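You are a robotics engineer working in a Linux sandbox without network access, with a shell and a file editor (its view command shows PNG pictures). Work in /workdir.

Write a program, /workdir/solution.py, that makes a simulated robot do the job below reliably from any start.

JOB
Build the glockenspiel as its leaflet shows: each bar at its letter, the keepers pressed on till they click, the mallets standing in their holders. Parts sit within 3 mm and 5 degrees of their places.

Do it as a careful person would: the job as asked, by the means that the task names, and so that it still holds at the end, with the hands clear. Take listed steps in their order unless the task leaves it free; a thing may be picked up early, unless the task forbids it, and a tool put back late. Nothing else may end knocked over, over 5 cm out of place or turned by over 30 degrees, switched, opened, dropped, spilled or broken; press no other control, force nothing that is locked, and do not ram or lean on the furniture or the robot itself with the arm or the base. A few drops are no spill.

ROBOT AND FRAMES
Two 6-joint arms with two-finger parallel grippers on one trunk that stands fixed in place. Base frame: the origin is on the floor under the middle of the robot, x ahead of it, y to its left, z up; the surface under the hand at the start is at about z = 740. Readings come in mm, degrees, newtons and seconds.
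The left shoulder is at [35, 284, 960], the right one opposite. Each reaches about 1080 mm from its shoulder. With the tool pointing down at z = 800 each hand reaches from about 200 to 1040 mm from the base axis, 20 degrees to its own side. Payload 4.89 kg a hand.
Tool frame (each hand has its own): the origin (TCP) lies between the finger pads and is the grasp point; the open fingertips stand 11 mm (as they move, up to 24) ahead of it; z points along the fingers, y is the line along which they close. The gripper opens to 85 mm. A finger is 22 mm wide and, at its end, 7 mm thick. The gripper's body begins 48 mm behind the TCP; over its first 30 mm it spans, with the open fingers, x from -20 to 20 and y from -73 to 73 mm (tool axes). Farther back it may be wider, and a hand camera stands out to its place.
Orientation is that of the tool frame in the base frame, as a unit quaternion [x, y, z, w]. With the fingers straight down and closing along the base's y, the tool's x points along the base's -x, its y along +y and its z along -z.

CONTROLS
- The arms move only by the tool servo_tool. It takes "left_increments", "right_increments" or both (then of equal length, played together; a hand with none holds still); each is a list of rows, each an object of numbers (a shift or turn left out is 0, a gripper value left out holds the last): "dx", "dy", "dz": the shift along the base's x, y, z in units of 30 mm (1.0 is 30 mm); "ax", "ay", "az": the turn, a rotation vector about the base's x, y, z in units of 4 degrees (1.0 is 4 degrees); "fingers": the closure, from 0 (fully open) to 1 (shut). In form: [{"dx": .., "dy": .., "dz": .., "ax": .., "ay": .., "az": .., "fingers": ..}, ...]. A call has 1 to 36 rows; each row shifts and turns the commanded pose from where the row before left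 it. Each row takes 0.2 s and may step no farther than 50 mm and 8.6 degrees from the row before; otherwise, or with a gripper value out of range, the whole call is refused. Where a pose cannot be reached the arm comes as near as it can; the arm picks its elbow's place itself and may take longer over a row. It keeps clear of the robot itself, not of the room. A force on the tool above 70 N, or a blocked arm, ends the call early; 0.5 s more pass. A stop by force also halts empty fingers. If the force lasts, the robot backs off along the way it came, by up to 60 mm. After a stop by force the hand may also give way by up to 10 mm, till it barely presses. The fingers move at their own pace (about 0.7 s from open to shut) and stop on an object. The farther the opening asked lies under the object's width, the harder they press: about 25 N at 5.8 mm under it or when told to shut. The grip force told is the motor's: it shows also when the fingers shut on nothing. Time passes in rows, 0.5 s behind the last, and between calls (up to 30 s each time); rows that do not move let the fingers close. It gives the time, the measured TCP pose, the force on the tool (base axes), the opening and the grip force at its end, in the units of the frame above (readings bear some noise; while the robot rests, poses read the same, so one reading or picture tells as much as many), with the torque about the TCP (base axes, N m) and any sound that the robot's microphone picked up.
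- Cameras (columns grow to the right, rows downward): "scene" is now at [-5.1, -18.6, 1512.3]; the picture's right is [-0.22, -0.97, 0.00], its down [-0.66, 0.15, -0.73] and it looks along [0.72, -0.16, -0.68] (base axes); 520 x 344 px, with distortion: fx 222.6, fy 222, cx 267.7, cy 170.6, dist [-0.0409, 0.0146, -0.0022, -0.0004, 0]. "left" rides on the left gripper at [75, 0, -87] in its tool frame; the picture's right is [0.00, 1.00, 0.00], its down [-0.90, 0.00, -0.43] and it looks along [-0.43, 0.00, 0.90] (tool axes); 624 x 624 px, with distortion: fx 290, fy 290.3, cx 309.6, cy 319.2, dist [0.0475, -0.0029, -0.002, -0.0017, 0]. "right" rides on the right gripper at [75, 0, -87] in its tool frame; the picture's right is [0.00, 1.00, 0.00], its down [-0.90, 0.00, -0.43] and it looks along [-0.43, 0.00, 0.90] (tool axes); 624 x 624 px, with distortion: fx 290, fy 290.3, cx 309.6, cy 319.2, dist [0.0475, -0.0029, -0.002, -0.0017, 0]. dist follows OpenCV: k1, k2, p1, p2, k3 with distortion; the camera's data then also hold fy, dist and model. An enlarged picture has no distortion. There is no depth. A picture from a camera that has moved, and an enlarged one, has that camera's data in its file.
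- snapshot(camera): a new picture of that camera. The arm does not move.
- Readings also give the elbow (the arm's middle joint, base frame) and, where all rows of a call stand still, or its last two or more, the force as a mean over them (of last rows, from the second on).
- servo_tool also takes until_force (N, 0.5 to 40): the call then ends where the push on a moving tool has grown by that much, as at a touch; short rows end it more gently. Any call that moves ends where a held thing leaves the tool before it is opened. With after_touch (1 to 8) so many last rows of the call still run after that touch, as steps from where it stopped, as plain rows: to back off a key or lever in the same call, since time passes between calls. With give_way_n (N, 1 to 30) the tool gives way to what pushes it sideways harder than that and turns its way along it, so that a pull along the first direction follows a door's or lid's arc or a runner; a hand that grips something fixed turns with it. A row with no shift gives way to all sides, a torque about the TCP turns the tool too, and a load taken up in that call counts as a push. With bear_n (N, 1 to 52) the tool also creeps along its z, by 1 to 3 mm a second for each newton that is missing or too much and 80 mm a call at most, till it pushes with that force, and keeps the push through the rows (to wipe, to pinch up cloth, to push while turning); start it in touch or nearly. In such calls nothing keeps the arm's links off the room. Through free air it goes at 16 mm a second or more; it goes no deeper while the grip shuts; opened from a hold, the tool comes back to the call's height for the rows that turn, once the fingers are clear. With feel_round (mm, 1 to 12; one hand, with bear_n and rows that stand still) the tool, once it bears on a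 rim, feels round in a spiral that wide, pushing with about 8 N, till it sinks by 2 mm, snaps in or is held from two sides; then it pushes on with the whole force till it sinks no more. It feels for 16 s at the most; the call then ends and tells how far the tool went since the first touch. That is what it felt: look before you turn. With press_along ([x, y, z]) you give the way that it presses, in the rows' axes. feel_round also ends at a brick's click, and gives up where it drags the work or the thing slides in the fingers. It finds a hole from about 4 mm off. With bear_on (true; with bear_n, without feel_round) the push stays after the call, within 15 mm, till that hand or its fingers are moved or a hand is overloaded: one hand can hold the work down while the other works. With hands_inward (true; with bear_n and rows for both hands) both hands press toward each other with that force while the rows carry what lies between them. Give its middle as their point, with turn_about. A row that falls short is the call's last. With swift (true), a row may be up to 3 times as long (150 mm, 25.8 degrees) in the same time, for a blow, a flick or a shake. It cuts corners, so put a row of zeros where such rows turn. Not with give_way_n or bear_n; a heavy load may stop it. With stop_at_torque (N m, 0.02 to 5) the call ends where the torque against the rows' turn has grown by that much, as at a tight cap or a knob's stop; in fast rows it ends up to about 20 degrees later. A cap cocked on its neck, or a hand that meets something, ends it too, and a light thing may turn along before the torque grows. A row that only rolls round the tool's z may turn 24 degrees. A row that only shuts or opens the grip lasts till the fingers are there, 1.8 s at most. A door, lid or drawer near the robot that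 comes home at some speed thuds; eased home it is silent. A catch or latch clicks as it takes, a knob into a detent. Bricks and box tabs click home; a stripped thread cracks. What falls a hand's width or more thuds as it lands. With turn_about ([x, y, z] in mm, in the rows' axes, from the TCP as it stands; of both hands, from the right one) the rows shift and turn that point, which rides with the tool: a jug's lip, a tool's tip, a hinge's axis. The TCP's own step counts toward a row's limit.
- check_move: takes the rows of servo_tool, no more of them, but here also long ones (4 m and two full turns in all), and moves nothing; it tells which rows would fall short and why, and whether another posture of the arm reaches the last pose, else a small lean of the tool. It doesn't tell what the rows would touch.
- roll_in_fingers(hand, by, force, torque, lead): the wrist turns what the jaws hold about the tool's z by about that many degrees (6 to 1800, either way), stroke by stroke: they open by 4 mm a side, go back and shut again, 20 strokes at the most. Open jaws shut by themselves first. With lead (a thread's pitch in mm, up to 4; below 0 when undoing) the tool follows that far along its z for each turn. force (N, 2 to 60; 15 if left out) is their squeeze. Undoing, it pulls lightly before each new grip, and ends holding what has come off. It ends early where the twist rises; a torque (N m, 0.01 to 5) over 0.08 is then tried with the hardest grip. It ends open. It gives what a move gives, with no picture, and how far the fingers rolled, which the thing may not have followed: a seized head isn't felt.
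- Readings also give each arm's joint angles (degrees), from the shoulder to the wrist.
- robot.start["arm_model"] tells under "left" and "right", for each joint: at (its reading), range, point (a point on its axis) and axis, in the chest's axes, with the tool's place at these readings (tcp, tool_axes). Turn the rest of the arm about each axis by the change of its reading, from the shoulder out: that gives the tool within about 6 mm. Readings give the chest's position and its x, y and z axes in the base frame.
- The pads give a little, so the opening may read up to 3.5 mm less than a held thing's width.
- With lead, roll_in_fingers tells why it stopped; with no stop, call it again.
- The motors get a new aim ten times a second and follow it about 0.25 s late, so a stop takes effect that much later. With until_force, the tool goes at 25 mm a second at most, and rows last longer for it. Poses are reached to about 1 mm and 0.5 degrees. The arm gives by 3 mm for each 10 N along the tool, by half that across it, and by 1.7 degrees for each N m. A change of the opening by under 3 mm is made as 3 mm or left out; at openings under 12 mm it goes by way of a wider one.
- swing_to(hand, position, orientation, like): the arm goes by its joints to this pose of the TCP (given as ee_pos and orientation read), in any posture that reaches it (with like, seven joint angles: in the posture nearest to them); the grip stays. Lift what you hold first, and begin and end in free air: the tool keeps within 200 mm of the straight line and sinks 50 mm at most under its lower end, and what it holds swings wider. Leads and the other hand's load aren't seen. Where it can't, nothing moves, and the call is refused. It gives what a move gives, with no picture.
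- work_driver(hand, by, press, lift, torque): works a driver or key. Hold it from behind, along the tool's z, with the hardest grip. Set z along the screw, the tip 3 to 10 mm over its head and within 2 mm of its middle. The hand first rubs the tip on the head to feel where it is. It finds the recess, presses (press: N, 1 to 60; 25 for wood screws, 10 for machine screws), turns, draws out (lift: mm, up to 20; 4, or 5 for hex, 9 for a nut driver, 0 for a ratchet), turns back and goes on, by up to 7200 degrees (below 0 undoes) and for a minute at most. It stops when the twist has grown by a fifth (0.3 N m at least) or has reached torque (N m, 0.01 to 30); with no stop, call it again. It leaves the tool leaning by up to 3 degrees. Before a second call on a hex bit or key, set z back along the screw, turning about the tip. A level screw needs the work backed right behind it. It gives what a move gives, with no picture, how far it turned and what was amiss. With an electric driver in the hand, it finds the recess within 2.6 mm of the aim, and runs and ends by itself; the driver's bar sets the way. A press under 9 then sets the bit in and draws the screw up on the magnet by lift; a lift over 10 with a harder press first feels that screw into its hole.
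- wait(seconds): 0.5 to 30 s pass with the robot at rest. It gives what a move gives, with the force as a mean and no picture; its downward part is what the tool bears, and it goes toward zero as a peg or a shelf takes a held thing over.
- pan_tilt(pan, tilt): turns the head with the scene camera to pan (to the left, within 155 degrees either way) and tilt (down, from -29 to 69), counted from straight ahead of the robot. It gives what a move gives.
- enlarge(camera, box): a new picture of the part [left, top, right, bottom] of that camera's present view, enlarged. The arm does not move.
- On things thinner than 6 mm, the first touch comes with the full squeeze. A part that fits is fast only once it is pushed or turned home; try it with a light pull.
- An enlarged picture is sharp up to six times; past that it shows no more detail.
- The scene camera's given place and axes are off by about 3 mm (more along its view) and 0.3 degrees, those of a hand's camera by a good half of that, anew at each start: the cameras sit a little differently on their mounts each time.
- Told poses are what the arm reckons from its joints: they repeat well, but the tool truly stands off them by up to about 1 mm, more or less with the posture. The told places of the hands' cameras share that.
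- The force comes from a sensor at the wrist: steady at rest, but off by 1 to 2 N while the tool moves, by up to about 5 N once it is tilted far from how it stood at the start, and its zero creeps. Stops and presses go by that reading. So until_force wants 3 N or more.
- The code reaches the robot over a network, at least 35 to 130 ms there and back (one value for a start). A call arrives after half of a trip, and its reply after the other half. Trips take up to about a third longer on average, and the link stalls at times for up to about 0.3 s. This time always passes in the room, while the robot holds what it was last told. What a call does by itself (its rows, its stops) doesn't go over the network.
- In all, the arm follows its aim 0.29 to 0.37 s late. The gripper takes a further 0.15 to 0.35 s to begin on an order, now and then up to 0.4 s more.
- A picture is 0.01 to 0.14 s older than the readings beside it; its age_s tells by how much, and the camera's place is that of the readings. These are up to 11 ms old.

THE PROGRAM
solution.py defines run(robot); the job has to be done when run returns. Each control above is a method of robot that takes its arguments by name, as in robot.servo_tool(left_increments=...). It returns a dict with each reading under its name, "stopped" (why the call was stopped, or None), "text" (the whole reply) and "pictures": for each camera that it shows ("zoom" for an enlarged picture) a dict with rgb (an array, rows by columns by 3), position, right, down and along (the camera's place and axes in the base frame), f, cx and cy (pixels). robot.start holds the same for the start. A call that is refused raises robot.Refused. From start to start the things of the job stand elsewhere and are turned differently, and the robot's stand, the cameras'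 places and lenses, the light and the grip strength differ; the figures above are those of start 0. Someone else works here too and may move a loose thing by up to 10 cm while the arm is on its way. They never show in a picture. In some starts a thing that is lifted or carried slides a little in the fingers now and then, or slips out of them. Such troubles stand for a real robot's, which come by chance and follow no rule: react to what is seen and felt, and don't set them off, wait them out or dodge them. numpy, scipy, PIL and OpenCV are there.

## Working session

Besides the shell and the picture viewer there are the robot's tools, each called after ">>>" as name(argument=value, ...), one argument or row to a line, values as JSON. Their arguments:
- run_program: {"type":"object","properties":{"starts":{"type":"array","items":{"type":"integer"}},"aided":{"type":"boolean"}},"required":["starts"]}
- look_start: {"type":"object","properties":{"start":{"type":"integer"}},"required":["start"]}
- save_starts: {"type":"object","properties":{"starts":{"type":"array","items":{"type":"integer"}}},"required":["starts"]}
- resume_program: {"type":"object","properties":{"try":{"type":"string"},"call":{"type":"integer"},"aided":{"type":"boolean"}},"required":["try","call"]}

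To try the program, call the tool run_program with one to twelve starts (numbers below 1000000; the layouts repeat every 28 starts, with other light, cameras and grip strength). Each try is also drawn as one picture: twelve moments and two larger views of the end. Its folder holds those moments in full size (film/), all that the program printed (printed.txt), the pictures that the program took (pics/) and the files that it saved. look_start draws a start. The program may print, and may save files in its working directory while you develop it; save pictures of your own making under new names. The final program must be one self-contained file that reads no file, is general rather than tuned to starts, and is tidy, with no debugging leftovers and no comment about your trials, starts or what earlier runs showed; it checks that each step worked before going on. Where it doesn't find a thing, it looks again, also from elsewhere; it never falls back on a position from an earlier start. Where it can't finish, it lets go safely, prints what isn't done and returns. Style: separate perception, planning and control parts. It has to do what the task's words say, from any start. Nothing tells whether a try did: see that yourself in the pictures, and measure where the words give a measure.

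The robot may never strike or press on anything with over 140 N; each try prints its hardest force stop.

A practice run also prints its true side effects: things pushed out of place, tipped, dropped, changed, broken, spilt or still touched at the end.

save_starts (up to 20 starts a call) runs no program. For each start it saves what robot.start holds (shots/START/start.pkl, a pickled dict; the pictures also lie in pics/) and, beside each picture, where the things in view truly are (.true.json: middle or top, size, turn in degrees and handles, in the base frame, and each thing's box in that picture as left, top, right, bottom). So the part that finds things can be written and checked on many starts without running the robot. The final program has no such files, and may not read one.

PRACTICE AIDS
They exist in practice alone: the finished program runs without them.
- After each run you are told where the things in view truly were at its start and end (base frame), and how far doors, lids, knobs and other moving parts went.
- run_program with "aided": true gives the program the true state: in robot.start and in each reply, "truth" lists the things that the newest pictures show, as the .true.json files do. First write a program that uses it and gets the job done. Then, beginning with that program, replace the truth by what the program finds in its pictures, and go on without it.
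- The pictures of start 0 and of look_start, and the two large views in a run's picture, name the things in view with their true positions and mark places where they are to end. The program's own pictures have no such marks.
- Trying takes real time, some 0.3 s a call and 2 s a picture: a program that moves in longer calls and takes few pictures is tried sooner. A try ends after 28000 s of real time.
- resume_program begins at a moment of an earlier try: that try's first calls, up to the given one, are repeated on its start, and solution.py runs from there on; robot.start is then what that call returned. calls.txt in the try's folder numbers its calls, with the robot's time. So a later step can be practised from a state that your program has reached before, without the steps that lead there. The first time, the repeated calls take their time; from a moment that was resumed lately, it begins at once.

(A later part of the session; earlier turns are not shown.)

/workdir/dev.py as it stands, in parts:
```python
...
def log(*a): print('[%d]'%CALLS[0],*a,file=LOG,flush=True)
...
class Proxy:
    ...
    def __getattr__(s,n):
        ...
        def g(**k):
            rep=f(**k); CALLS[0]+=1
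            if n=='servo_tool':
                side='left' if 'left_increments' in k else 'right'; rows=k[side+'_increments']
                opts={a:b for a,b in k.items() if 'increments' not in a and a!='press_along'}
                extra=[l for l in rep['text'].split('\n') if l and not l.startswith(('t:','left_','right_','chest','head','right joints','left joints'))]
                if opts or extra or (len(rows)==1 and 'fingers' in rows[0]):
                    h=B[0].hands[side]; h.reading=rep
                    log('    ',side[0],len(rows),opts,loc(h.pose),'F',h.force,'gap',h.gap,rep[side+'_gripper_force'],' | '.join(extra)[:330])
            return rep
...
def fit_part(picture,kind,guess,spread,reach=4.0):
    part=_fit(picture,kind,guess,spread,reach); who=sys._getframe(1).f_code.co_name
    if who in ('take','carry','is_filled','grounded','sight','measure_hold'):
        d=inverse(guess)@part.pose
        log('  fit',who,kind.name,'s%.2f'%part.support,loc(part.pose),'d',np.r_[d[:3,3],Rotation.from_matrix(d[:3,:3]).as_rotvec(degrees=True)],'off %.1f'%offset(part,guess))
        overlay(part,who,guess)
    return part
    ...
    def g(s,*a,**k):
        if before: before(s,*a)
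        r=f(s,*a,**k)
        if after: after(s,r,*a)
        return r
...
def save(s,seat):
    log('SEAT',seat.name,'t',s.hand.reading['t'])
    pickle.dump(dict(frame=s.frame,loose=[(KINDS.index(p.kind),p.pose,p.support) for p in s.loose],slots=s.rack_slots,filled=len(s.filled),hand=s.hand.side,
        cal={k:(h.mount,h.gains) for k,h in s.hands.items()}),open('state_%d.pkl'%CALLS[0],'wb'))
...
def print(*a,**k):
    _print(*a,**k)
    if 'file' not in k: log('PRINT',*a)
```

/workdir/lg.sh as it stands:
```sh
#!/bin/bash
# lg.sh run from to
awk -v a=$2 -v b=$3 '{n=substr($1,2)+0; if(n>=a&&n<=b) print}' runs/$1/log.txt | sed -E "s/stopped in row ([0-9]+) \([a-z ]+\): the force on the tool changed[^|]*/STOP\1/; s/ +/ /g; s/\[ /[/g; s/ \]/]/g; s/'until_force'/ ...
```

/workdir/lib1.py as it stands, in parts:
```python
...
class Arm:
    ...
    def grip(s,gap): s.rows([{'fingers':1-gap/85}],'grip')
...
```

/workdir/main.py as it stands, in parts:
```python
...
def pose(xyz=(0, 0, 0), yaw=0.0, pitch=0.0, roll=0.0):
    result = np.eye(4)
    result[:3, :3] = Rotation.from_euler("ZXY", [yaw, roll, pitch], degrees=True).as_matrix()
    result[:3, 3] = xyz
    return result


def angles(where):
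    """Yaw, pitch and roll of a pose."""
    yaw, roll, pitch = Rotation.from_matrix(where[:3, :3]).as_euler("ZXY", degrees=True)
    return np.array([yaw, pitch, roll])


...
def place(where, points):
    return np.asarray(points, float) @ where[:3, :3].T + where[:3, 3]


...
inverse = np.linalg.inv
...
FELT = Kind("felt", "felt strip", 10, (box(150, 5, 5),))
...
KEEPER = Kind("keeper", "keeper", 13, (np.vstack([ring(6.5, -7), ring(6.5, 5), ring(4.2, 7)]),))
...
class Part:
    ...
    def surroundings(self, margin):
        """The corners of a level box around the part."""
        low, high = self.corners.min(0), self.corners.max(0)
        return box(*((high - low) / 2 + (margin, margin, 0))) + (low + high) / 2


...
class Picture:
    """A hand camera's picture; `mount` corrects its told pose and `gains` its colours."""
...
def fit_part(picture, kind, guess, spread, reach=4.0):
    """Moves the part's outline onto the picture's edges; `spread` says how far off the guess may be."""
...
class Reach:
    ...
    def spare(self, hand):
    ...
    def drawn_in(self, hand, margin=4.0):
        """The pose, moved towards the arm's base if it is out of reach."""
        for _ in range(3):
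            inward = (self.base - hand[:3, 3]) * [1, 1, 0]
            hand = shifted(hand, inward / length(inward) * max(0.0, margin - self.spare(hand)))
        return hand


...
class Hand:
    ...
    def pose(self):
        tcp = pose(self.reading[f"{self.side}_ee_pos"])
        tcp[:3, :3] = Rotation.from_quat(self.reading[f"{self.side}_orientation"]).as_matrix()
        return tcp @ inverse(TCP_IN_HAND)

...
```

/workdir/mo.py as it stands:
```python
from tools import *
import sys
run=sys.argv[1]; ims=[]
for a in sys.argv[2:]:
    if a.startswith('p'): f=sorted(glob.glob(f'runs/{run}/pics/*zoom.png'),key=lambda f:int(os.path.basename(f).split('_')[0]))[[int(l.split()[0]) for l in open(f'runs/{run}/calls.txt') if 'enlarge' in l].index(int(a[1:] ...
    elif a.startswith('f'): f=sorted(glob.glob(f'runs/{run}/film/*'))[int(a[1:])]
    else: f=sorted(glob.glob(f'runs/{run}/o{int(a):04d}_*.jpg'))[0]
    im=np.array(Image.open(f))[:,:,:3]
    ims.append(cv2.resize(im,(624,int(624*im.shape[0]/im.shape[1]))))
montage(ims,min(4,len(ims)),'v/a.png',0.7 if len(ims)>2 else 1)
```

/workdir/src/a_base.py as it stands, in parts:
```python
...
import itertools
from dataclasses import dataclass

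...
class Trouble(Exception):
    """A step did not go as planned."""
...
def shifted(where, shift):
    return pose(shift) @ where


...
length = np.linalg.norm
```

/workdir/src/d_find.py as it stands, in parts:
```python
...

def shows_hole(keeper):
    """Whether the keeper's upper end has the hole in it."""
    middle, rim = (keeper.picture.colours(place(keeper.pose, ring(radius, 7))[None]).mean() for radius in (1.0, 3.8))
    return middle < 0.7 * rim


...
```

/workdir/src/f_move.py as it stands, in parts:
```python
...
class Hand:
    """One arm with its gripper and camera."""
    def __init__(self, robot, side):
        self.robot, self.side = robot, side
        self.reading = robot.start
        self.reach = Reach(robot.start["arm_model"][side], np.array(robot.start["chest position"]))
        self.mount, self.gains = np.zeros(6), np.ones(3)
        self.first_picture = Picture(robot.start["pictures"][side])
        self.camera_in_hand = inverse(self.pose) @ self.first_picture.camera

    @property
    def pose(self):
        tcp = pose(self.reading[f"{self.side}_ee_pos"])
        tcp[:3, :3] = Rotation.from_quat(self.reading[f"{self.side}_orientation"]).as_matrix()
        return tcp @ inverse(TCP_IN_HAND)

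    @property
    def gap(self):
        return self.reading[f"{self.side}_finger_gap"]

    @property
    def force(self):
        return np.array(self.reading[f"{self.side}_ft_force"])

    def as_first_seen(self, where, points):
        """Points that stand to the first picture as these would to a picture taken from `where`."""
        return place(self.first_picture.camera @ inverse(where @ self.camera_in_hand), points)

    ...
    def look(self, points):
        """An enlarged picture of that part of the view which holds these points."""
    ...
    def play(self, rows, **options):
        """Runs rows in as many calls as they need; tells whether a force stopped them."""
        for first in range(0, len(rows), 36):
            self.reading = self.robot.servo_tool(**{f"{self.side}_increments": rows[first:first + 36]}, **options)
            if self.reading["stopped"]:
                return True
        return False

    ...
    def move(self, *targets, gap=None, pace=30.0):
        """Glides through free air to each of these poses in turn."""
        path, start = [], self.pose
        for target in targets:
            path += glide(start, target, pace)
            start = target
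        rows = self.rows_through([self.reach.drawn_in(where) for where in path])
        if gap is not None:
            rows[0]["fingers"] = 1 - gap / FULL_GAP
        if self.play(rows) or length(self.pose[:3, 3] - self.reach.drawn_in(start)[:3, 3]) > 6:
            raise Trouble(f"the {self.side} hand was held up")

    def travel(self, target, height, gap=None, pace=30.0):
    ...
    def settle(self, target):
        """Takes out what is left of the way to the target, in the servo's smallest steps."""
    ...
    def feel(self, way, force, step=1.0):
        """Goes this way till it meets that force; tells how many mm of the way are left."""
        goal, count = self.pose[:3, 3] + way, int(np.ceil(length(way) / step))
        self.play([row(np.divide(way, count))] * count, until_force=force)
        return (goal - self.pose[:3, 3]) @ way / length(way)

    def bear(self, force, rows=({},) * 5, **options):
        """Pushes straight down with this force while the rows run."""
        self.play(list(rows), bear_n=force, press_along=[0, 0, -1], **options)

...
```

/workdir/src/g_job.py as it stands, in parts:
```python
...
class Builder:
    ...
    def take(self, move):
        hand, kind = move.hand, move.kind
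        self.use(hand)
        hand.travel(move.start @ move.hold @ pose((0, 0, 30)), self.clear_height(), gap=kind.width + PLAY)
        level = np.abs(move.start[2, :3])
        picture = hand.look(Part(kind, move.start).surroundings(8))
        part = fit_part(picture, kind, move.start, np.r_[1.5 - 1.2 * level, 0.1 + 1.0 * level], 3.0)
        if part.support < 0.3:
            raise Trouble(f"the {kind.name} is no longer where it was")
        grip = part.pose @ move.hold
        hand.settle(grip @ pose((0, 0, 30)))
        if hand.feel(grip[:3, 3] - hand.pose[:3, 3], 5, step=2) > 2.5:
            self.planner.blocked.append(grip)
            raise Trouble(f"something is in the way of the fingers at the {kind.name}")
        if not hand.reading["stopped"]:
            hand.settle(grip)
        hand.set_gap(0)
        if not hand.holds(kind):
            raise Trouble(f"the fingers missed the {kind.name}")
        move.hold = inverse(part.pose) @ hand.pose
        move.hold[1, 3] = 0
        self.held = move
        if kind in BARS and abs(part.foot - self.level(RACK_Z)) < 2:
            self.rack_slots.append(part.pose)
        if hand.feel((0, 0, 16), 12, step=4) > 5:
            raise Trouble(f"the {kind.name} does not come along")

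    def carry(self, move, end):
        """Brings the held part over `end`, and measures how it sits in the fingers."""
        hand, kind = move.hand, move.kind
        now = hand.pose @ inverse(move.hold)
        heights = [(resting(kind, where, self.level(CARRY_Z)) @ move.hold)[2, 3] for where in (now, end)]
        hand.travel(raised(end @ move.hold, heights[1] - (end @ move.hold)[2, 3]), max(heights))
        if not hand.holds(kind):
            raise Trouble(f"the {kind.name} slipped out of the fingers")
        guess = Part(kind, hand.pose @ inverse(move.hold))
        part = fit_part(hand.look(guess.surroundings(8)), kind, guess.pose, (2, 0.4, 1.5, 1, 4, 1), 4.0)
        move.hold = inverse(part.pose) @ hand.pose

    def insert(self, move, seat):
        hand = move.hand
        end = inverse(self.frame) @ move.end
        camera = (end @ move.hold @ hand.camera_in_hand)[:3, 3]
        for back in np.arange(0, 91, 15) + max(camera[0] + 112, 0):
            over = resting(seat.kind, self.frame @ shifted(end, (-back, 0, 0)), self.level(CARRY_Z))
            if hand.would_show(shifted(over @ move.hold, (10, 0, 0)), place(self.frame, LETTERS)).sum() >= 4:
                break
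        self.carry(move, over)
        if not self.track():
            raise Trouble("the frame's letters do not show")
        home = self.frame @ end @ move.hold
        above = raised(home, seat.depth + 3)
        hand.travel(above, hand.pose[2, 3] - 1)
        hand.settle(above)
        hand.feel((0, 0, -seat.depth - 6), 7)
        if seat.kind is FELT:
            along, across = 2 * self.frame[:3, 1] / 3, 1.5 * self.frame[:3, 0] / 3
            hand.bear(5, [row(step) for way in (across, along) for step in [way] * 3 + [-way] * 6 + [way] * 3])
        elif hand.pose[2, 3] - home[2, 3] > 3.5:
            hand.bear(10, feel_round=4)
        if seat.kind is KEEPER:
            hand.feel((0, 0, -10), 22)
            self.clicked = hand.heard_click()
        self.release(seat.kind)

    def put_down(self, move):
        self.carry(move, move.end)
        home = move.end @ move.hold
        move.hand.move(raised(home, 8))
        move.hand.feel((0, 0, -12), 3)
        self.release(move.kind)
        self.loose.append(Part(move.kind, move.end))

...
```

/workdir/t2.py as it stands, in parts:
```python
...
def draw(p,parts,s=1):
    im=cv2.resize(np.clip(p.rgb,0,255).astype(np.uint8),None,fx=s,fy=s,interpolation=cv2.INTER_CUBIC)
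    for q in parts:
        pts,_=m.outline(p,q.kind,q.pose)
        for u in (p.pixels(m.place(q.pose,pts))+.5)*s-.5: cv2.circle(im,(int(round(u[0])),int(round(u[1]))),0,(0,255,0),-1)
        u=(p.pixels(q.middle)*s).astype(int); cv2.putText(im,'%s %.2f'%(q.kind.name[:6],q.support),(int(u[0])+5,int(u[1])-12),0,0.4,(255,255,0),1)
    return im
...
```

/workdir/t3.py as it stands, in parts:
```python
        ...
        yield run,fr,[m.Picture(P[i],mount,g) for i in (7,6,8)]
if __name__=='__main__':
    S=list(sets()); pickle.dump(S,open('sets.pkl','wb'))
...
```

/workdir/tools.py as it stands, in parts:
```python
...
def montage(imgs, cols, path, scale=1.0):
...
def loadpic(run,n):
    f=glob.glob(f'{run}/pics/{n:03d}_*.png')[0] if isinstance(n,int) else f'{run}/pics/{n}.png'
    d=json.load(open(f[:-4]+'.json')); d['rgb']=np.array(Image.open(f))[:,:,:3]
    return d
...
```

View /workdir/v/a.png

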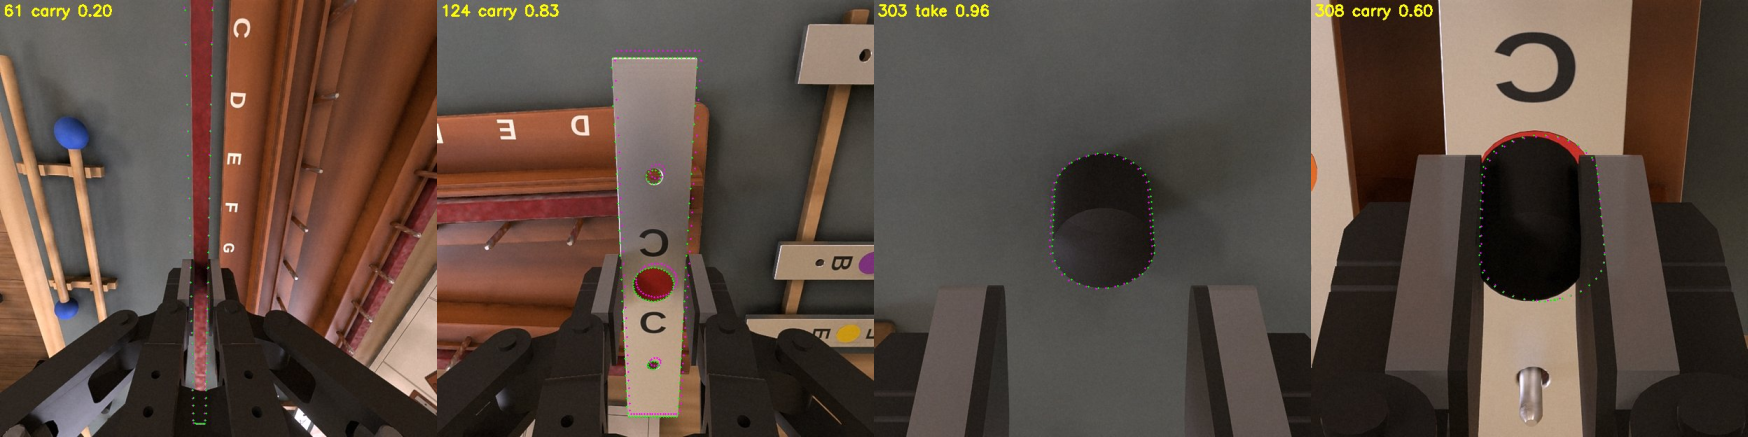

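```bash
cd /workdir && cat > t6.py <<'E'
from tools import *
import main as m, re, dataclasses
def zoom(run,call):
    fs=sorted(glob.glob(f'runs/{run}/pics/*zoom.png'),key=lambda f:int(os.path.basename(f).split('_')[0]))
    f=fs[[int(l.split()[0]) for l in open(f'runs/{run}/calls.txt') if 'enlarge' in l].index(call)]
    return loadpic('runs/'+run,os.path.basename(f)[:-4])
def state(run,call):
    n=max(c for c in (int(f.split('_')[-1][:-4]) for f in glob.glob(f'runs/{run}/state_*.pkl')) if c<=call)
    return pickle.load(open(f'runs/{run}/state_{n}.pkl','rb'))
def pic(run,call,side='right'):
    return m.Picture(zoom(run,call),*state(run,call)['cal'][side])
def logged(run,call):
    l=[l for l in open(f'runs/{run}/log.txt') if l.startswith(f'[{call}]') and ' fit ' in l][0]
    v=np.array(re.findall(r'\[([^\]]*)\]',l)[1].split(),float)
    return state(run,call)['frame']@m.pose(v[:3],*v[3:])
if __name__=='__main__':
  from t2 import draw
  run='017_start0'; ims=[]
  for call,kind in ((38,m.FELT),(61,m.FELT),(308,m.KEEPER),(330,m.KEEPER)):
    p=pic(run,call); g=logged(run,call); res=[]
    if kind is m.KEEPER: g=m.pose(g[:3,3]+((0.9,-1,-1) if call==308 else (2.5,-1,-2.3)),m.angles(g)[0])
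    for k in (1,.9,.85,.8,.75,.7,.65):
      for kx in ((1,1.05,1.1) if kind is m.KEEPER else (1,)):
        K=dataclasses.replace(kind,solids=tuple(s*(kx,k,1) for s in kind.solids))
        q=m.fit_part(p,K,g,(1,1,.7,.3,1,1),3); res.append((q.support,k,kx,q))
    res.sort(key=lambda r:-r[0]); print(call,[(round(a,2),b,c) for a,b,c,_ in res[:5]], m.place(m.inverse(g),res[0][3].middle),m.angles(m.inverse(g)@res[0][3].pose))
    p.rgb*=1.6; ims.append(draw(p,[res[0][3]]))
  montage(ims,4,'v/a.png',0.8)
E
python3 t6.py
```

```text
38 [(np.float64(0.31), 0.85, 1), (np.float64(0.31), 0.8, 1), (np.float64(0.28), 0.75, 1), (np.float64(0.25), 0.9, 1), (np.float64(0.23), 1, 1)] [-0.13  0.84 -0.44] [-0.11 -0.21 -0.  ]
61 [(np.float64(0.39), 0.8, 1), (np.float64(0.31), 0.75, 1), (np.float64(0.24), 0.85, 1), (np.float64(0.23), 0.65, 1), (np.float64(0.23), 0.9, 1)] [-0.12  0.85 -0.08] [-0.12 -0.08 -0.01]
308 [(np.float64(0.74), 0.85, 1.05), (np.float64(0.67), 0.85, 1.1), (np.float64(0.67), 0.85, 1), (np.float64(0.66), 0.8, 1), (np.float64(0.65), 0.7, 1)] [ 0.71 -0.15 -0.66] [-0.06  0.3   0.02]
330 [(np.float64(0.87), 0.85, 1), (np.float64(0.82), 0.85, 1.05), (np.float64(0.72), 0.85, 1.1), (np.float64(0.7), 0.75, 1), (np.float64(0.67), 0.7, 1)] [-0.49 -0.3   0.37] [-0.02  0.46  0.04]
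```

View /workdir/v/a.png

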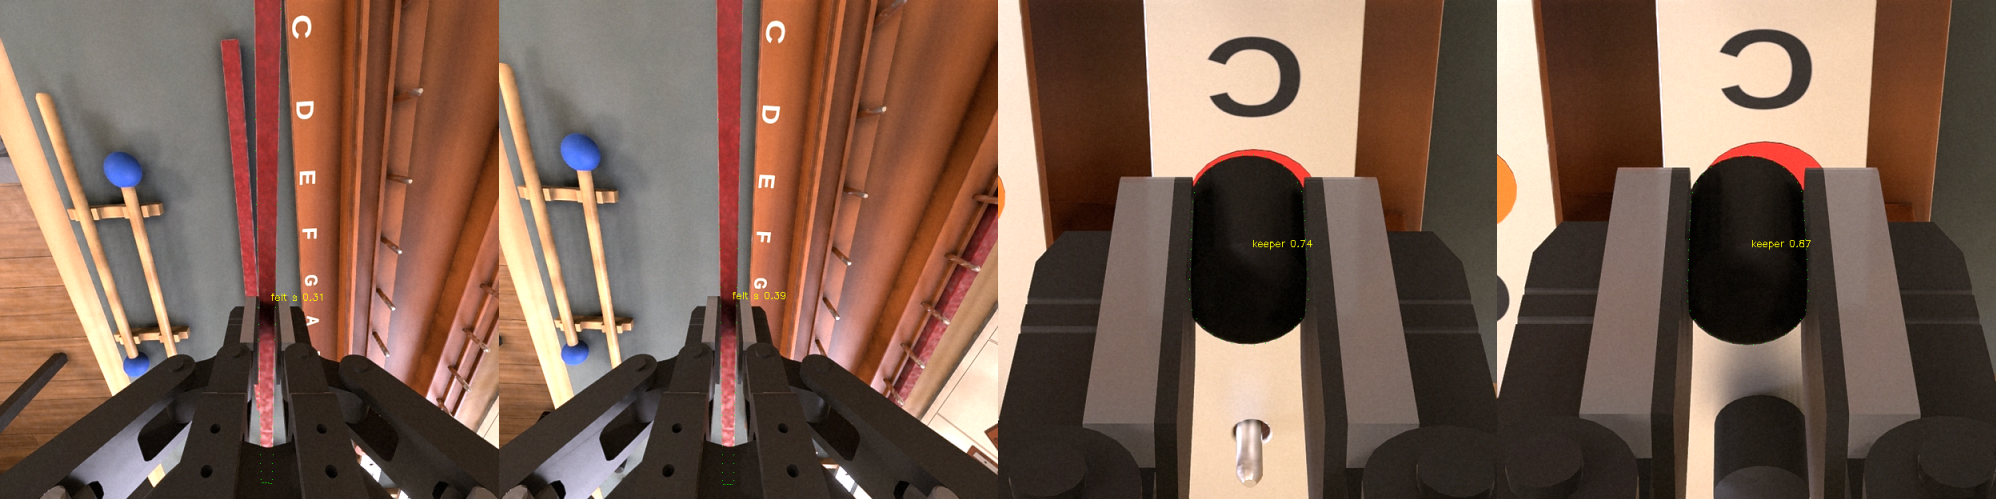

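```bash
cd /workdir && python3 - <<'E'
s=open('src/a_base.py').read()
s=s.replace("from dataclasses import dataclass","from dataclasses import dataclass, replace")
open('src/a_base.py','w').write(s)
s=open('src/d_find.py').read()
s=s.replace('''def shows_hole(''','''def fit_held(picture, kind, guess, gap):
    """Where a held part is; felt and rubber are squashed to the width of the grip."""
    squash = (1, min((gap - 0.45) / kind.width, 1), 1) if kind in (FELT, KEEPER) else 1
    squashed = replace(kind, solids=tuple(solid * squash for solid in kind.solids))
    spread = {FELT: (0.05, 1, 0.5, 0.5, 1, 1), KEEPER: (1, 1, 1, 0.5, 2, 0.01)}.get(kind, (2, 1, 1.5, 1, 4, 1))
    return replace(fit_part(picture, squashed, guess, spread), kind=kind)


def shows_hole(''')
open('src/d_find.py','w').write(s)
s=open('src/g_job.py').read()
s=s.replace('''        part = fit_part(hand.look(guess.surroundings(8)), kind, guess.pose, (2, 0.4, 1.5, 1, 4, 1), 4.0)
''','''        part = fit_held(hand.look(guess.surroundings(8)), kind, guess.pose, hand.gap)
''')
s=s.replace('''        part = fit_part(picture, kind, move.start, np.r_[1.5 - 1.2 * level, 0.1 + 1.0 * level], 3.0)
''','''        spread = np.r_[1.5 - 1.2 * level, 0.1 + 1.0 * level] * (0.02 if kind is FELT else 1, 1, 1, 1, 1, 1)
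        part = fit_part(picture, kind, move.start, spread, 3.0)
''')
a=s.index("        if seat.kind is FELT:\n            along"); b=s.index("        elif hand.pose[2, 3] - home[2, 3] > 3.5")
s=s[:a]+'''        if seat.kind is FELT:
            self.ease_felt_in(home)
'''+s[b:]
s=s.replace('''    def put_down(self, move):''','''    def ease_felt_in(self, home):
        """While the felt rides on a wall: lifts it, shifts it a little and lowers it again."""
        hand = self.hand
        hand.bear(5)
        away = -np.sign(hand.torque @ self.frame[:3, 0])
        shifts = ((0, 1.5), (1, 0), (-1, 0), (0, 3), (1, 1.5), (-1, 1.5), (0, -1.5))
        for across, along in shifts:
            if hand.pose[2, 3] - home[2, 3] < 1.2:
                return
            hand.settle(shifted(home, self.frame[:3, :3] @ (across, along * away, 6)))
            hand.feel((0, 0, -9), 7)

    def put_down(self, move):''')
open('src/g_job.py','w').write(s)
s=open('src/f_move.py').read()
s=s.replace('''    def as_first_seen''','''    @property
    def torque(self):
        return np.array(self.reading[f"{self.side}_ft_torque"])

    def as_first_seen''')
s=s.replace('''        if self.play(rows) or length(self.pose[:3, 3] - self.reach.drawn_in(start)[:3, 3]) > 6:
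            raise Trouble(f"the {self.side} hand was held up")
''','''        if self.play(rows):
            raise Trouble(f"the {self.side} hand was stopped on its way")
        self.lag = self.pose[:3, 3] - self.reach.drawn_in(start)[:3, 3]
''')
open('src/f_move.py','w').write(s)
s=open('dev.py').read()
s=s.replace("'sight','measure_hold'","'fit_held'").replace("'F',h.force,","'F',h.force,'T',h.torque*10,")
s+='''_move=Hand.move
def mv(s,*a,**k):
    _move(s,*a,**k)
    lag=s.pose[:3,3]-s.reach.drawn_in(a[-1])[:3,3]
    if length(lag)>2.5: log('     lag',lag,'spare %.0f %.0f'%(s.reach.spare(a[-1]),s.reach.spare(s.pose)),s.reading[s.side+'_joint angles'])
Hand.move=mv
'''
open('dev.py','w').write(s)
E
python3 mk.py e0.py 017_start0 299
```

```text
(no output)
```

>>> resume_program(
  try="017_start0",
  call=299,
  aided=true,
)

```text
start 0: the program ran to its end; ended at 1164 s after 331 calls; force stops 0; side effects: none; picture: runs/018_start0/film.png
truly, at the start (base frame, mm): felt strip middle [763.0, -264.0, 753.0], turned -90.0 degrees; mallet middle [652.0, -243.0, 761.0], turned 0.0 degrees; felt strip middle [726.0, -264.0, 753.0], turned -90.0 degrees; mallet middle [687.0, -275.0, 761.0], turned 180.0 degrees; low c note bar middle [829.0, 23.0, 758.0], turned 0.0 degrees; d note bar middle [886.0, -551.0, 758.0], turned 0.0 degrees; e note bar middle [943.0, 23.0, 758.0], turned 0.0 degrees; f note bar middle [772.0, -551.0, 758.0], turned 0.0 degrees; g note bar middle [772.0, 23.0, 758.0], turned 0.0 degrees; a note bar middle [943.0, -551.0, 758.0], turned 0.0 degrees; b note bar middle [886.0, 23.0, 758.0], turned 0.0 degrees; high c note bar middle [829.0, -551.0, 758.0], turned 0.0 degrees; rubber keeper middle [708.0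, -49.0, 755.0], turned -90.0 degrees; rubber keeper middle [731.0, -452.0, 755.0], turned 2.0 degrees; rubber keeper middle [668.0, -6.0, 755.0], turned -90.0 degrees; rubber keeper middle [668.0, -522.0, 755.0], turned -90.0 degrees
truly, at the end (base frame, mm): felt strip middle [841.0, -244.0, 785.0], turned -87.0 degrees; mallet middle [653.0, -243.0, 761.0], turned 1.0 degrees; felt strip middle [939.0, -243.0, 785.0], turned -92.0 degrees; mallet middle [689.0, -278.0, 761.0], turned 180.0 degrees; low c note bar middle [889.0, -109.0, 792.0], turned -90.0 degrees; d note bar middle [888.0, -148.0, 792.0], turned 90.0 degrees; e note bar middle [889.0, -185.0, 792.0], turned -90.0 degrees; f note bar middle [889.0, -223.0, 792.0], turned 90.0 degrees; g note bar middle [889.0, -261.0, 792.0], turned 90.0 degrees; a note bar middle [889.0, -299.0, 792.0], turned 90.0 degrees; b note bar middle [890.0, -337.0, 792.0], turned -90.0 degrees; high c note bar middle [891.0, -376.0, 792.0], turned 91.0 degrees; rubber keeper middle [931.0, -148.0, 802.0], turned -90.0 degrees; rubber keeper middle [928.0, -186.0, 802.0], turned -90.0 degrees; rubber keeper middle [933.0, -110.0, 802.0], turned 21.0 degrees; rubber keeper middle [922.0, -376.0, 802.0], turned -120.0 degrees
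keeper of high C: the fingers missed the keeper
far mallet: the frame's letters do not show
far mallet: the frame's letters do not show
far mallet: the frame's letters do not show
far mallet: the frame's letters do not show
far mallet: the frame's letters do not show
far mallet: the frame's letters do not show
far mallet: the frame's letters do not show
Stopped: the far mallet could not be put in
Not done: far mallet, near mallet
```

```bash
cd /workdir; ./lg.sh 018_start0 299 400 230 | grep -vE "grounded|uf: 12|fit take" | head -50; echo; grep -E "lag" runs/018_start0/log.txt | cut -c1-150 | head; grep -nE "SEAT|PRINT|feel_round" runs/018_start0/log.txt | cut -c1-70 | tail -22
```

```text
[301] SEAT keeper of low C t 533.4
[303] examine keeper [-156.5 260.6 -5.6] s0.9 -> [-156.9 260.8 -6. 0.2 0. -0.]
[303] take right cost 4 [-155.3 260.8 -8.5 0.2 -10. -0.] -> [45.7 133. 38.6 -0. -10. 0.]
[307] r 16 {uf: 5} [-155.9 260.3 -8.6 0.1 -9.9 -0.0] F [0.6 -0.1 0.4] T [0.1 1. 0.1] gap 20.0 0.0 
[308] r 1 {} [-155.9 260.4 -8.4 0.1 -10.1 -0.0] F [0.4 -0.2 0.8] T [0.5 0.8 0.2] gap 11.7 24.9 
[311] fit fit_held keeper s0.6 [-20.1 131.7 69.2 -0.0 0.2 0.0] d [0.2 -1.0 0.1 0.0 0.6 -0.] off 1.1
[312] track True [890.3 -244.0 760.3 0.3]
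[316] r 15 {uf: 7} [45.4 133.9 40.6 -0.1 -10.5 -0.0] F [0.2 -0.6 2.] T [0.9 0.7 0.3] gap 12.3 25.0 STOP15
[317] r 10 {uf: 22} [45.3 134.0 39.0 -0.2 -10.6 -0.0] F [-3.2 -1.4 14.3] T [0.2 1.6 -0.3] gap 12.8 25.4 heard: snap
[318] r 1 {} [45.2 134.0 38.9 -0.2 -10.5 -0.0] F [0.7 -0.2 0.3] T [0.3 1.1 0.2] gap 19.6 0.0 
[319] lag [0.1 0.1 -9.2] spare 41 42 [11.9, 63.5, 0.0, 37.1, 111.1, 92.1, 11.6]
[321] track True [890.4 -244.2 760.3 0.4]
[322] fit is_filled keeper s0.9 [44.3 133.2 42.3 -0.0 0.0 0.0] d [0.2 0.2 1.1 0.0 0.0 -0.0] off 0.8
[322] SEAT keeper of D t 566.0
[324] examine keeper [-180.2 194.3 -3.9] s0.9 -> [-179.8 195.6 -5.9 -0.0 0. -0.]
[324] take right cost 4 [-178.2 195.6 -8.5 -0.0 -10. -0.] -> [43.2 95. 38.6 -0. -10. 0.]
[328] r 15 {uf: 5} [-177.9 196.0 -7.5 -0.0 -10.1 -0.2] F [0.2 -0.3 0.4] T [0.5 0.4 0.1] gap 19.6 0.1 
[330] r 1 {} [-178.0 194.7 -8.7 -0.0 -10.1 -0.2] F [0.4 -0.5 0.2] T [0.7 0.7 0.2] gap 11.7 25.3 
[333] fit fit_held keeper s0.8 [-20.9 93.6 69.0 0. 1.3 -0.0] d [-0.4 -0.6 0.3 -0.0 1.3 0.] off 0.8
[334] track True [890.1 -243.8 760.3 0.4]
[336] r 15 {uf: 7} [43.6 96.0 40.2 0.0 -11.5 -0.0] F [0.4 -0.5 1.4] T [0.5 0.5 0.2] gap 12.8 24.7 STOP15
[337] r 10 {uf: 22} [43.9 95.7 38.5 0.0 -11.8 -0.1] F [-3.1 -2.3 14.9] T [0.6 1.6 0.3] gap 12.8 24.7 heard: snap
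[338] r 1 {} [43.8 95.8 38.4 0.0 -11.8 -0.0] F [0.4 -0.6 0.7] T [0.8 0.8 0.4] gap 20.0 0.0 
[339] lag [-0.6 -0.0 -9.1] spare 61 63 [9.5, 59.7, 0.0, 45.2, 116.4, 91.8, 8.9]
[341] track True [890.2 -243.9 760.4 0.4]
[342] fit is_filled keeper s1.0 [41.8 94.9 42.0 -0. 0.1 -0.0] d [0.1 -0.0 0.8 -0.0 0.1 -0.] off 0.6
[342] SEAT keeper of E t 594.8
[344] examine keeper [-219.2 238.5 -5.6] s0.9 -> [-219.2 238.2 -5.9 0.1 0. -0.]
[344] take right cost 2 [-219.2 238.2 -10.4 0.1 0. -0.] -> [39.3 57. 36.7 0. -0. 0.]
[349] r 16 {uf: 5} [-219.5 238.3 -10.6 0.2 -0.2 -0.2] F [0.3 0.1 0.8] T [-0.1 0.5 0.3] gap 20.0 0.1 
[350] r 1 {} [-219.5 238.3 -10.5 0.2 -0.2 -0.2] F [0.6 0.2 1.5] T [-0.3 1.1 0.2] gap 11.7 24.6 
[353] fit fit_held keeper s0.8 [-37.0 55.5 68.7 0. 2.2 -0.0] d [-0.3 -0.7 -0.0 -0.0 2.2 -0.] off 1.1
[354] track True [890.2 -243.8 760.3 0.4]
[358] r 15 {uf: 7} [39.6 57.6 38.3 0.2 -2.7 0.1] F [0.2 -0.1 2.] T [0.1 0.4 0.2] gap 12.8 24.8 STOP15
[359] r 10 {uf: 22} [39.6 57.8 36.5 0.2 -2.8 0.1] F [-2. -0.5 15.1] T [0. 1.4 0.2] gap 12.8 24.4 heard: snap
[360] r 1 {} [39.6 57.8 36.5 0.2 -2.8 0.1] F [0.5 0. 0.4] T [0.1 0.8 0.2] gap 20.0 0.1 
[361] lag [-0.4 -0.0 -8.9] spare 29 28 [6.7, 65.7, 0.0, 30.2, 98.2, 90.5, 6.0]
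[363] track False [890.2 -243.8 760.3 0.4]
[364] fit is_filled keeper s1.0 [39.3 56.9 41.8 -0. 0.1 -0.0] d [0.0 -0.0 0.6 -0.0 0.1 -0.] off 0.3
[364] SEAT keeper of F t 626.8
[366] examine keeper [75.0 2.6 -1.7] s0.7 -> None
[368] examine keeper [-159.5 -208.2 -5.1] s0.9 -> [-159.9 -208.0 -5.9 -0.5 0. -0.]
[368] take right cost 0 [-159.9 -208.0 -10.4 -0.5 0. -0.] -> [38.2 19. 36.7 -0. 0. 0.]
[371] r 15 {uf: 5} [-159.8 -208.3 -10.2 -0.5 0. 0.1] F [0.7 -0.1 0.6] T [0. 1. 0.2] gap 20.0 0.0 
[372] r 1 {} [-159.9 -208.2 -10.1 -0.5 0. 0.1] F [0.1 0.3 0.4] T [-0.3 0.6 0.2] gap 11.7 24.5 
[375] fit fit_held keeper s0.8 [-37.2 18.1 69.4 -0.1 2.2 -0.0] d [0.2 -0.7 0.4 0.0 2.3 -0.] off 1.1
[376] track True [890.4 -243.8 760.4 0.4]
[381] r 15 {uf: 7} [38.3 20.0 38.2 -0.2 -2.1 0.1] F [0.7 0. 2.] T [0.1 0.8 0.2] gap 12.8 24.8 STOP15
[382] r 10 {uf: 22} [38.2 19.7 37.0 -0.2 -2.2 -0.] F [-3.2 -0.2 15.8] T [-0.8 1.4 0.2] gap 12.8 24.6 heard: snap
[383] r 1 {} [38.2 19.7 37.0 -0.2 -2.1 -0.] F [0. 0.5 1.] T [-0.7 0. 0.1] gap 20.0 0.2 

[319]      lag [ 0.19  0.11 -9.23] spare 41 42 [11.9, 63.5, 0.0, 37.1, 111.1, 92.1, 11.6]
[339]      lag [-0.63 -0.06 -9.16] spare 61 63 [9.5, 59.7, 0.0, 45.2, 116.4, 91.8, 8.9]
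[361]      lag [-0.44 -0.04 -8.95] spare 29 28 [6.7, 65.7, 0.0, 30.2, 98.2, 90.5, 6.0]
[384]      lag [-0.69 -0.3  -9.07] spare 35 37 [4.1, 63.3, 0.0, 34.9, 100.4, 90.1, 3.9]
[403]      lag [-0.67 -0.5  -8.75] spare 46 49 [1.6, 60.9, 0.0, 39.9, 103.4, 90.0, 0.9]
[430]      lag [-0.79 -0.37 -8.77] spare 53 53 [-1.0, 59.9, 0.0, 41.5, 103.3, 89.9, -1.3]
[451]      lag [-0.09  0.31 -8.07] spare 58 60 [-3.4, 58.6, 0.0, 44.2, 105.0, 90.0, -3.6]
[483]      lag [-0.42 -0.21 -8.77] spare 60 63 [-5.9, 58.0, 0.0, 45.3, 105.4, 90.2, -6.3]
1:[301] SEAT keeper of low C t 533.4
17:[322] SEAT keeper of D t 566.0
33:[342] SEAT keeper of E t 594.8
49:[364] SEAT keeper of F t 626.8
66:[387] SEAT keeper of G t 659.8
82:[406] SEAT keeper of A t 690.0
98:[433] SEAT keeper of B t 728.8
114:[454] SEAT keeper of high C t 760.5
121:[461] PRINT keeper of high C: the fingers missed the keeper
133:[480]      r 5 {'bear_n': 10, 'feel_round': 4} [  30.99 -131.41   
139:[486] SEAT far mallet t 813.8
148:[498] PRINT far mallet: the frame's letters do not show
160:[518] PRINT far mallet: the frame's letters do not show
172:[539] PRINT far mallet: the frame's letters do not show
184:[560] PRINT far mallet: the frame's letters do not show
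196:[580] PRINT far mallet: the frame's letters do not show
208:[603] PRINT far mallet: the frame's letters do not show
220:[622] PRINT far mallet: the frame's letters do not show
224:[629] PRINT Stopped: the far mallet could not be put in
225:[630] PRINT Not done: far mallet, near mallet
```

```bash
cd /workdir && ./lg.sh 018_start0 454 503 230; python3 mo.py 018_start0 458 492 497 p498
```

```text
[454] fit is_filled keeper s1.0 [32.1 -94.7 42.1 -0.0 0.1 0.0] d [-0.0 0.2 0.9 0.0 0.1 -0.0] off 0.4
[454] SEAT keeper of high C t 760.5
[456] fit grounded keeper s0.9 [-235.6 297.7 -5.9 -0.3 0. -0.] d [-0.0 -0. 0.0 -0. 0. 0.1] off 0.0
[456] examine keeper [-235.6 297.9 -5.6] s0.9 -> [-235.6 297.7 -5.9 -0.3 0. -0.]
[456] take right cost 0 [-235.6 297.7 -10.4 -0.3 0. -0.] -> [31.2 -133. 36.7 0. -0. 0.]
[458] fit take keeper s0.9 [-235.4 297.7 -5.8 -0.4 0.0 -0.] d [0.2 0.0 0.1 -0. 0.0 -0.0] off 0.3
[460] r 15 {uf: 5} [-235.0 297.1 -9.9 -0.2 -0.1 -0.2] F [0.3 0.5 0.7] T [-0.8 0.6 0.] gap 19.6 0.0 
[461] r 1 {} [-235.1 297.2 -11.0 -0.2 -0.1 -0.2] F [0.4 0.3 0.5] T [-0.5 0.6 0.2] gap 0.0 20.4 
[461] PRINT keeper of high C: the fingers missed the keeper
[462] r 1 {} [-235.1 297.2 -9.9 -0.2 -0.1 -0.2] F [0.6 0.5 0.5] T [-0.7 0.9 0.1] gap 20.0 0.0 
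[467] fit grounded keeper s0.9 [-184.7 300.6 -5.9 0.0 0. 0.] d [-0.0 -0. 0.0 0. 0. 0.4] off 0.0
[467] examine keeper [-184.2 300.6 -7.2] s0.9 -> [-184.7 300.6 -5.9 0.0 0. 0.]
[467] take right cost 0 [-184.7 300.6 -10.4 0.0 0. 0.] -> [31.2 -133. 36.7 0. -0. 0.]
[469] fit take keeper s0.9 [-184.7 300.6 -5.8 -0.0 0.0 -0.] d [-0.0 0.0 0.0 -0. 0. -0.0] off 0.0
[470] r 16 {uf: 5} [-184.1 300.5 -10.1 -0.1 -0. 0.2] F [0.2 0.3 0.6] T [-0.5 0.4 0.2] gap 20.0 0.0 
[472] r 1 {} [-185.3 300.9 -10.2 -0.1 -0. 0.2] F [0.3 0.4 0.4] T [-0.6 0.5 0.2] gap 11.2 24.9 
[473] r 4 {uf: 12} [-185.2 301.0 5.4 -0.1 -0. 0.2] F [0.1 0.2 0.1] T [-0.3 0.3 0.] gap 11.2 25.2 
[475] fit fit_held keeper s0.8 [-37.5 -133.9 70.4 -0.0 2.2 -0.3] d [-0.8 -0.8 1.3 0.0 2.0 -0.] off 1.0
[476] track True [890.4 -244.0 760.4 0.4]
[479] r 15 {uf: 7} [32.3 -132.7 45.5 -0.1 -2.2 0.1] F [0.4 -0.2 1.6] T [0.3 0.4 0.2] gap 12.8 25.0 STOP8
[480] r 5 {'bear_n': 10, 'feel_round': 4} [30.9 -131.4 38.1 -0.0 -2.0 -0.4] F [0.4 -0.7 2.4] T [0.2 0.6 0.2] gap 12.8 25.1 the right tool went since the first touch: [-1.3, 1.3, -7.3] | stopped in row 5 (right hand): it sank and b
[481] r 10 {uf: 22} [31.2 -131.8 36.6 -0.1 -2.1 -0.4] F [-3.3 -0.2 16.2] T [0.2 2. 0.] gap 12.8 25.2 heard: snap
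[482] r 1 {} [31.3 -131.9 36.6 -0.1 -1.9 -0.4] F [0.3 0.2 1.1] T [-0.3 0.6 0.1] gap 20.0 0.0 
[483] lag [-0.4 -0.2 -8.7] spare 60 63 [-5.9, 58.0, 0.0, 45.3, 105.4, 90.2, -6.3]
[485] track False [890.4 -244.0 760.4 0.4]
[486] fit is_filled keeper s0.9 [31.1 -132.7 42.6 0.0 0.0 -0.0] d [-0.0 0.2 1.4 -0.0 0.0 0.0] off 0.6
[486] SEAT far mallet t 813.8
[488] examine mallet [-237.5 -23.0 -1.8] s0.8 -> [-237.3 -21.7 -1.0 -90.2 91.3 -0.]
[488] take right cost 23 [-237.3 -19.1 -4.0 -90.2 41.3 -0.] -> [25.0 -180.7 129.4 -0. -50. 0.]
[490] fit take mallet s0.5 [-236.8 -22.1 -1.5 -90.4 91.2 -0.0] d [0.5 0.5 0.4 0.1 -0.0 -0.] off 1.2
[491] r 16 {uf: 5} [-237.7 -19.7 -3.9 -90.4 41.2 0.] F [2.8 -1.4 0.4] T [0.7 3.5 3.1] gap 14.7 0.0 
[493] r 1 {} [-237.0 -19.9 -4.8 -90.4 41.2 0.] F [2.4 -1.2 0.3] T [0.6 3.2 2.9] gap 7.7 25.3 
[494] r 4 {uf: 12} [-236.7 -19.9 11.2 -90.4 41.2 0.] F [2.6 -1.3 -0.7] T [1.5 3.3 2.7] gap 7.7 24.6 
[497] fit fit_held mallet s0.3 [-70.2 -180.8 194.7 -0.3 0.7 -0.0] d [1.6 -0.6 0.9 -0.1 0.5 -0.0] off 1.5
[498] track False [890.4 -244.0 760.4 0.4]
[498] PRINT far mallet: the frame's letters do not show
[501] fit fit_held mallet s0.2 [-235.8 -20.9 76.1 -90.4 90.4 0.2] d [-1.6 0.9 -1.3 0.5 -0.5 0.0] off 2.5
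[503] r 12 {uf: 3} [-237.6 -19.9 -4.7 -90.0 41.4 -0.0] F [3.2 -0.6 1.2] T [-0.2 3.8 3.4] gap 7.7 25.0 STOP11Traceback (most recent call last):
  File "/workdir/mo.py", line 7, in <module>
    else: f=sorted(glob.glob(f'runs/{run}/o{int(a):04d}_*.jpg'))[0]
            ~~~~~~~~~~~~~~~~~~~~~~~~~~~~~~~~~~~~~~~~~~~~~~~~~~~~^^^
IndexError: list index out of range
```

```bash
cd /workdir && grep -n enlarge runs/018_start0/calls.txt | sed -n '1p;$p'; ls runs/018_start0/pics | head -3; ls runs/018_start0/pics/*zoom.png | wc -l; grep -c enlarge runs/018_start0/calls.txt; python3 - <<'E'
s=open('/workdir/dev.py').read()
s+='''_look=Hand.look
def lk(s,pts):
    p=_look(s,pts); Image.fromarray(np.clip(p.rgb*1.2,0,255).astype(np.uint8)).save('p%04d.jpg'%CALLS[0],quality=85)
    pickle.dump((p.told,p.camera,p.focal,p.middle,s.gains,B[0].frame,s.pose),open('p%04d.pkl'%CALLS[0],'wb')); return p
Hand.look=lk
'''
open('/workdir/dev.py','w').write(s)
E
sed -n '196,200p' runs/018_start0/calls.txt
```

```text
4:4 8.1 s enlarge
625:625 1150.6 s enlarge
344_zoom.json
344_zoom.png
349_zoom.json
88
181
196 360.9 s enlarge
197 362.3 s servo_tool
198 363.5 s servo_tool
199 368.2 s servo_tool
200 370.0 s servo_tool
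```

```bash
cd /workdir && python3 - <<'E'
from tools import *
run='018_start0'
fs=sorted(glob.glob(f'runs/{run}/pics/*zoom.png'),key=lambda f:int(os.path.basename(f).split('_')[0]))
en=[int(l.split()[0]) for l in open(f'runs/{run}/calls.txt') if 'enlarge' in l][-len(fs):]
ims=[np.array(Image.open(glob.glob(f'runs/{run}/o{c:04d}_*.jpg')[0])) for c in (490,497)]+[np.array(Image.open(fs[en.index(c)]))[:,:,:3] for c in (498,485)]
montage(ims,4,'v/a.png',0.75)
E
cat > mo.py <<'E'
from tools import *
import sys
run=sys.argv[1]; ims=[]
for a in sys.argv[2:]:
    if a.startswith('p'): f=f'runs/{run}/p{int(a[1:]):04d}.jpg'
    elif a.startswith('f'): f=sorted(glob.glob(f'runs/{run}/film/*'))[int(a[1:])]
    else: f=sorted(glob.glob(f'runs/{run}/o{int(a):04d}_*.jpg'))[0]
    im=np.array(Image.open(f))[:,:,:3]
    ims.append(cv2.resize(im,(624,int(624*im.shape[0]/im.shape[1]))))
montage(ims,min(4,len(ims)),'v/a.png',0.7 if len(ims)>2 else 0.9)
E
```

```text
(no output)
```

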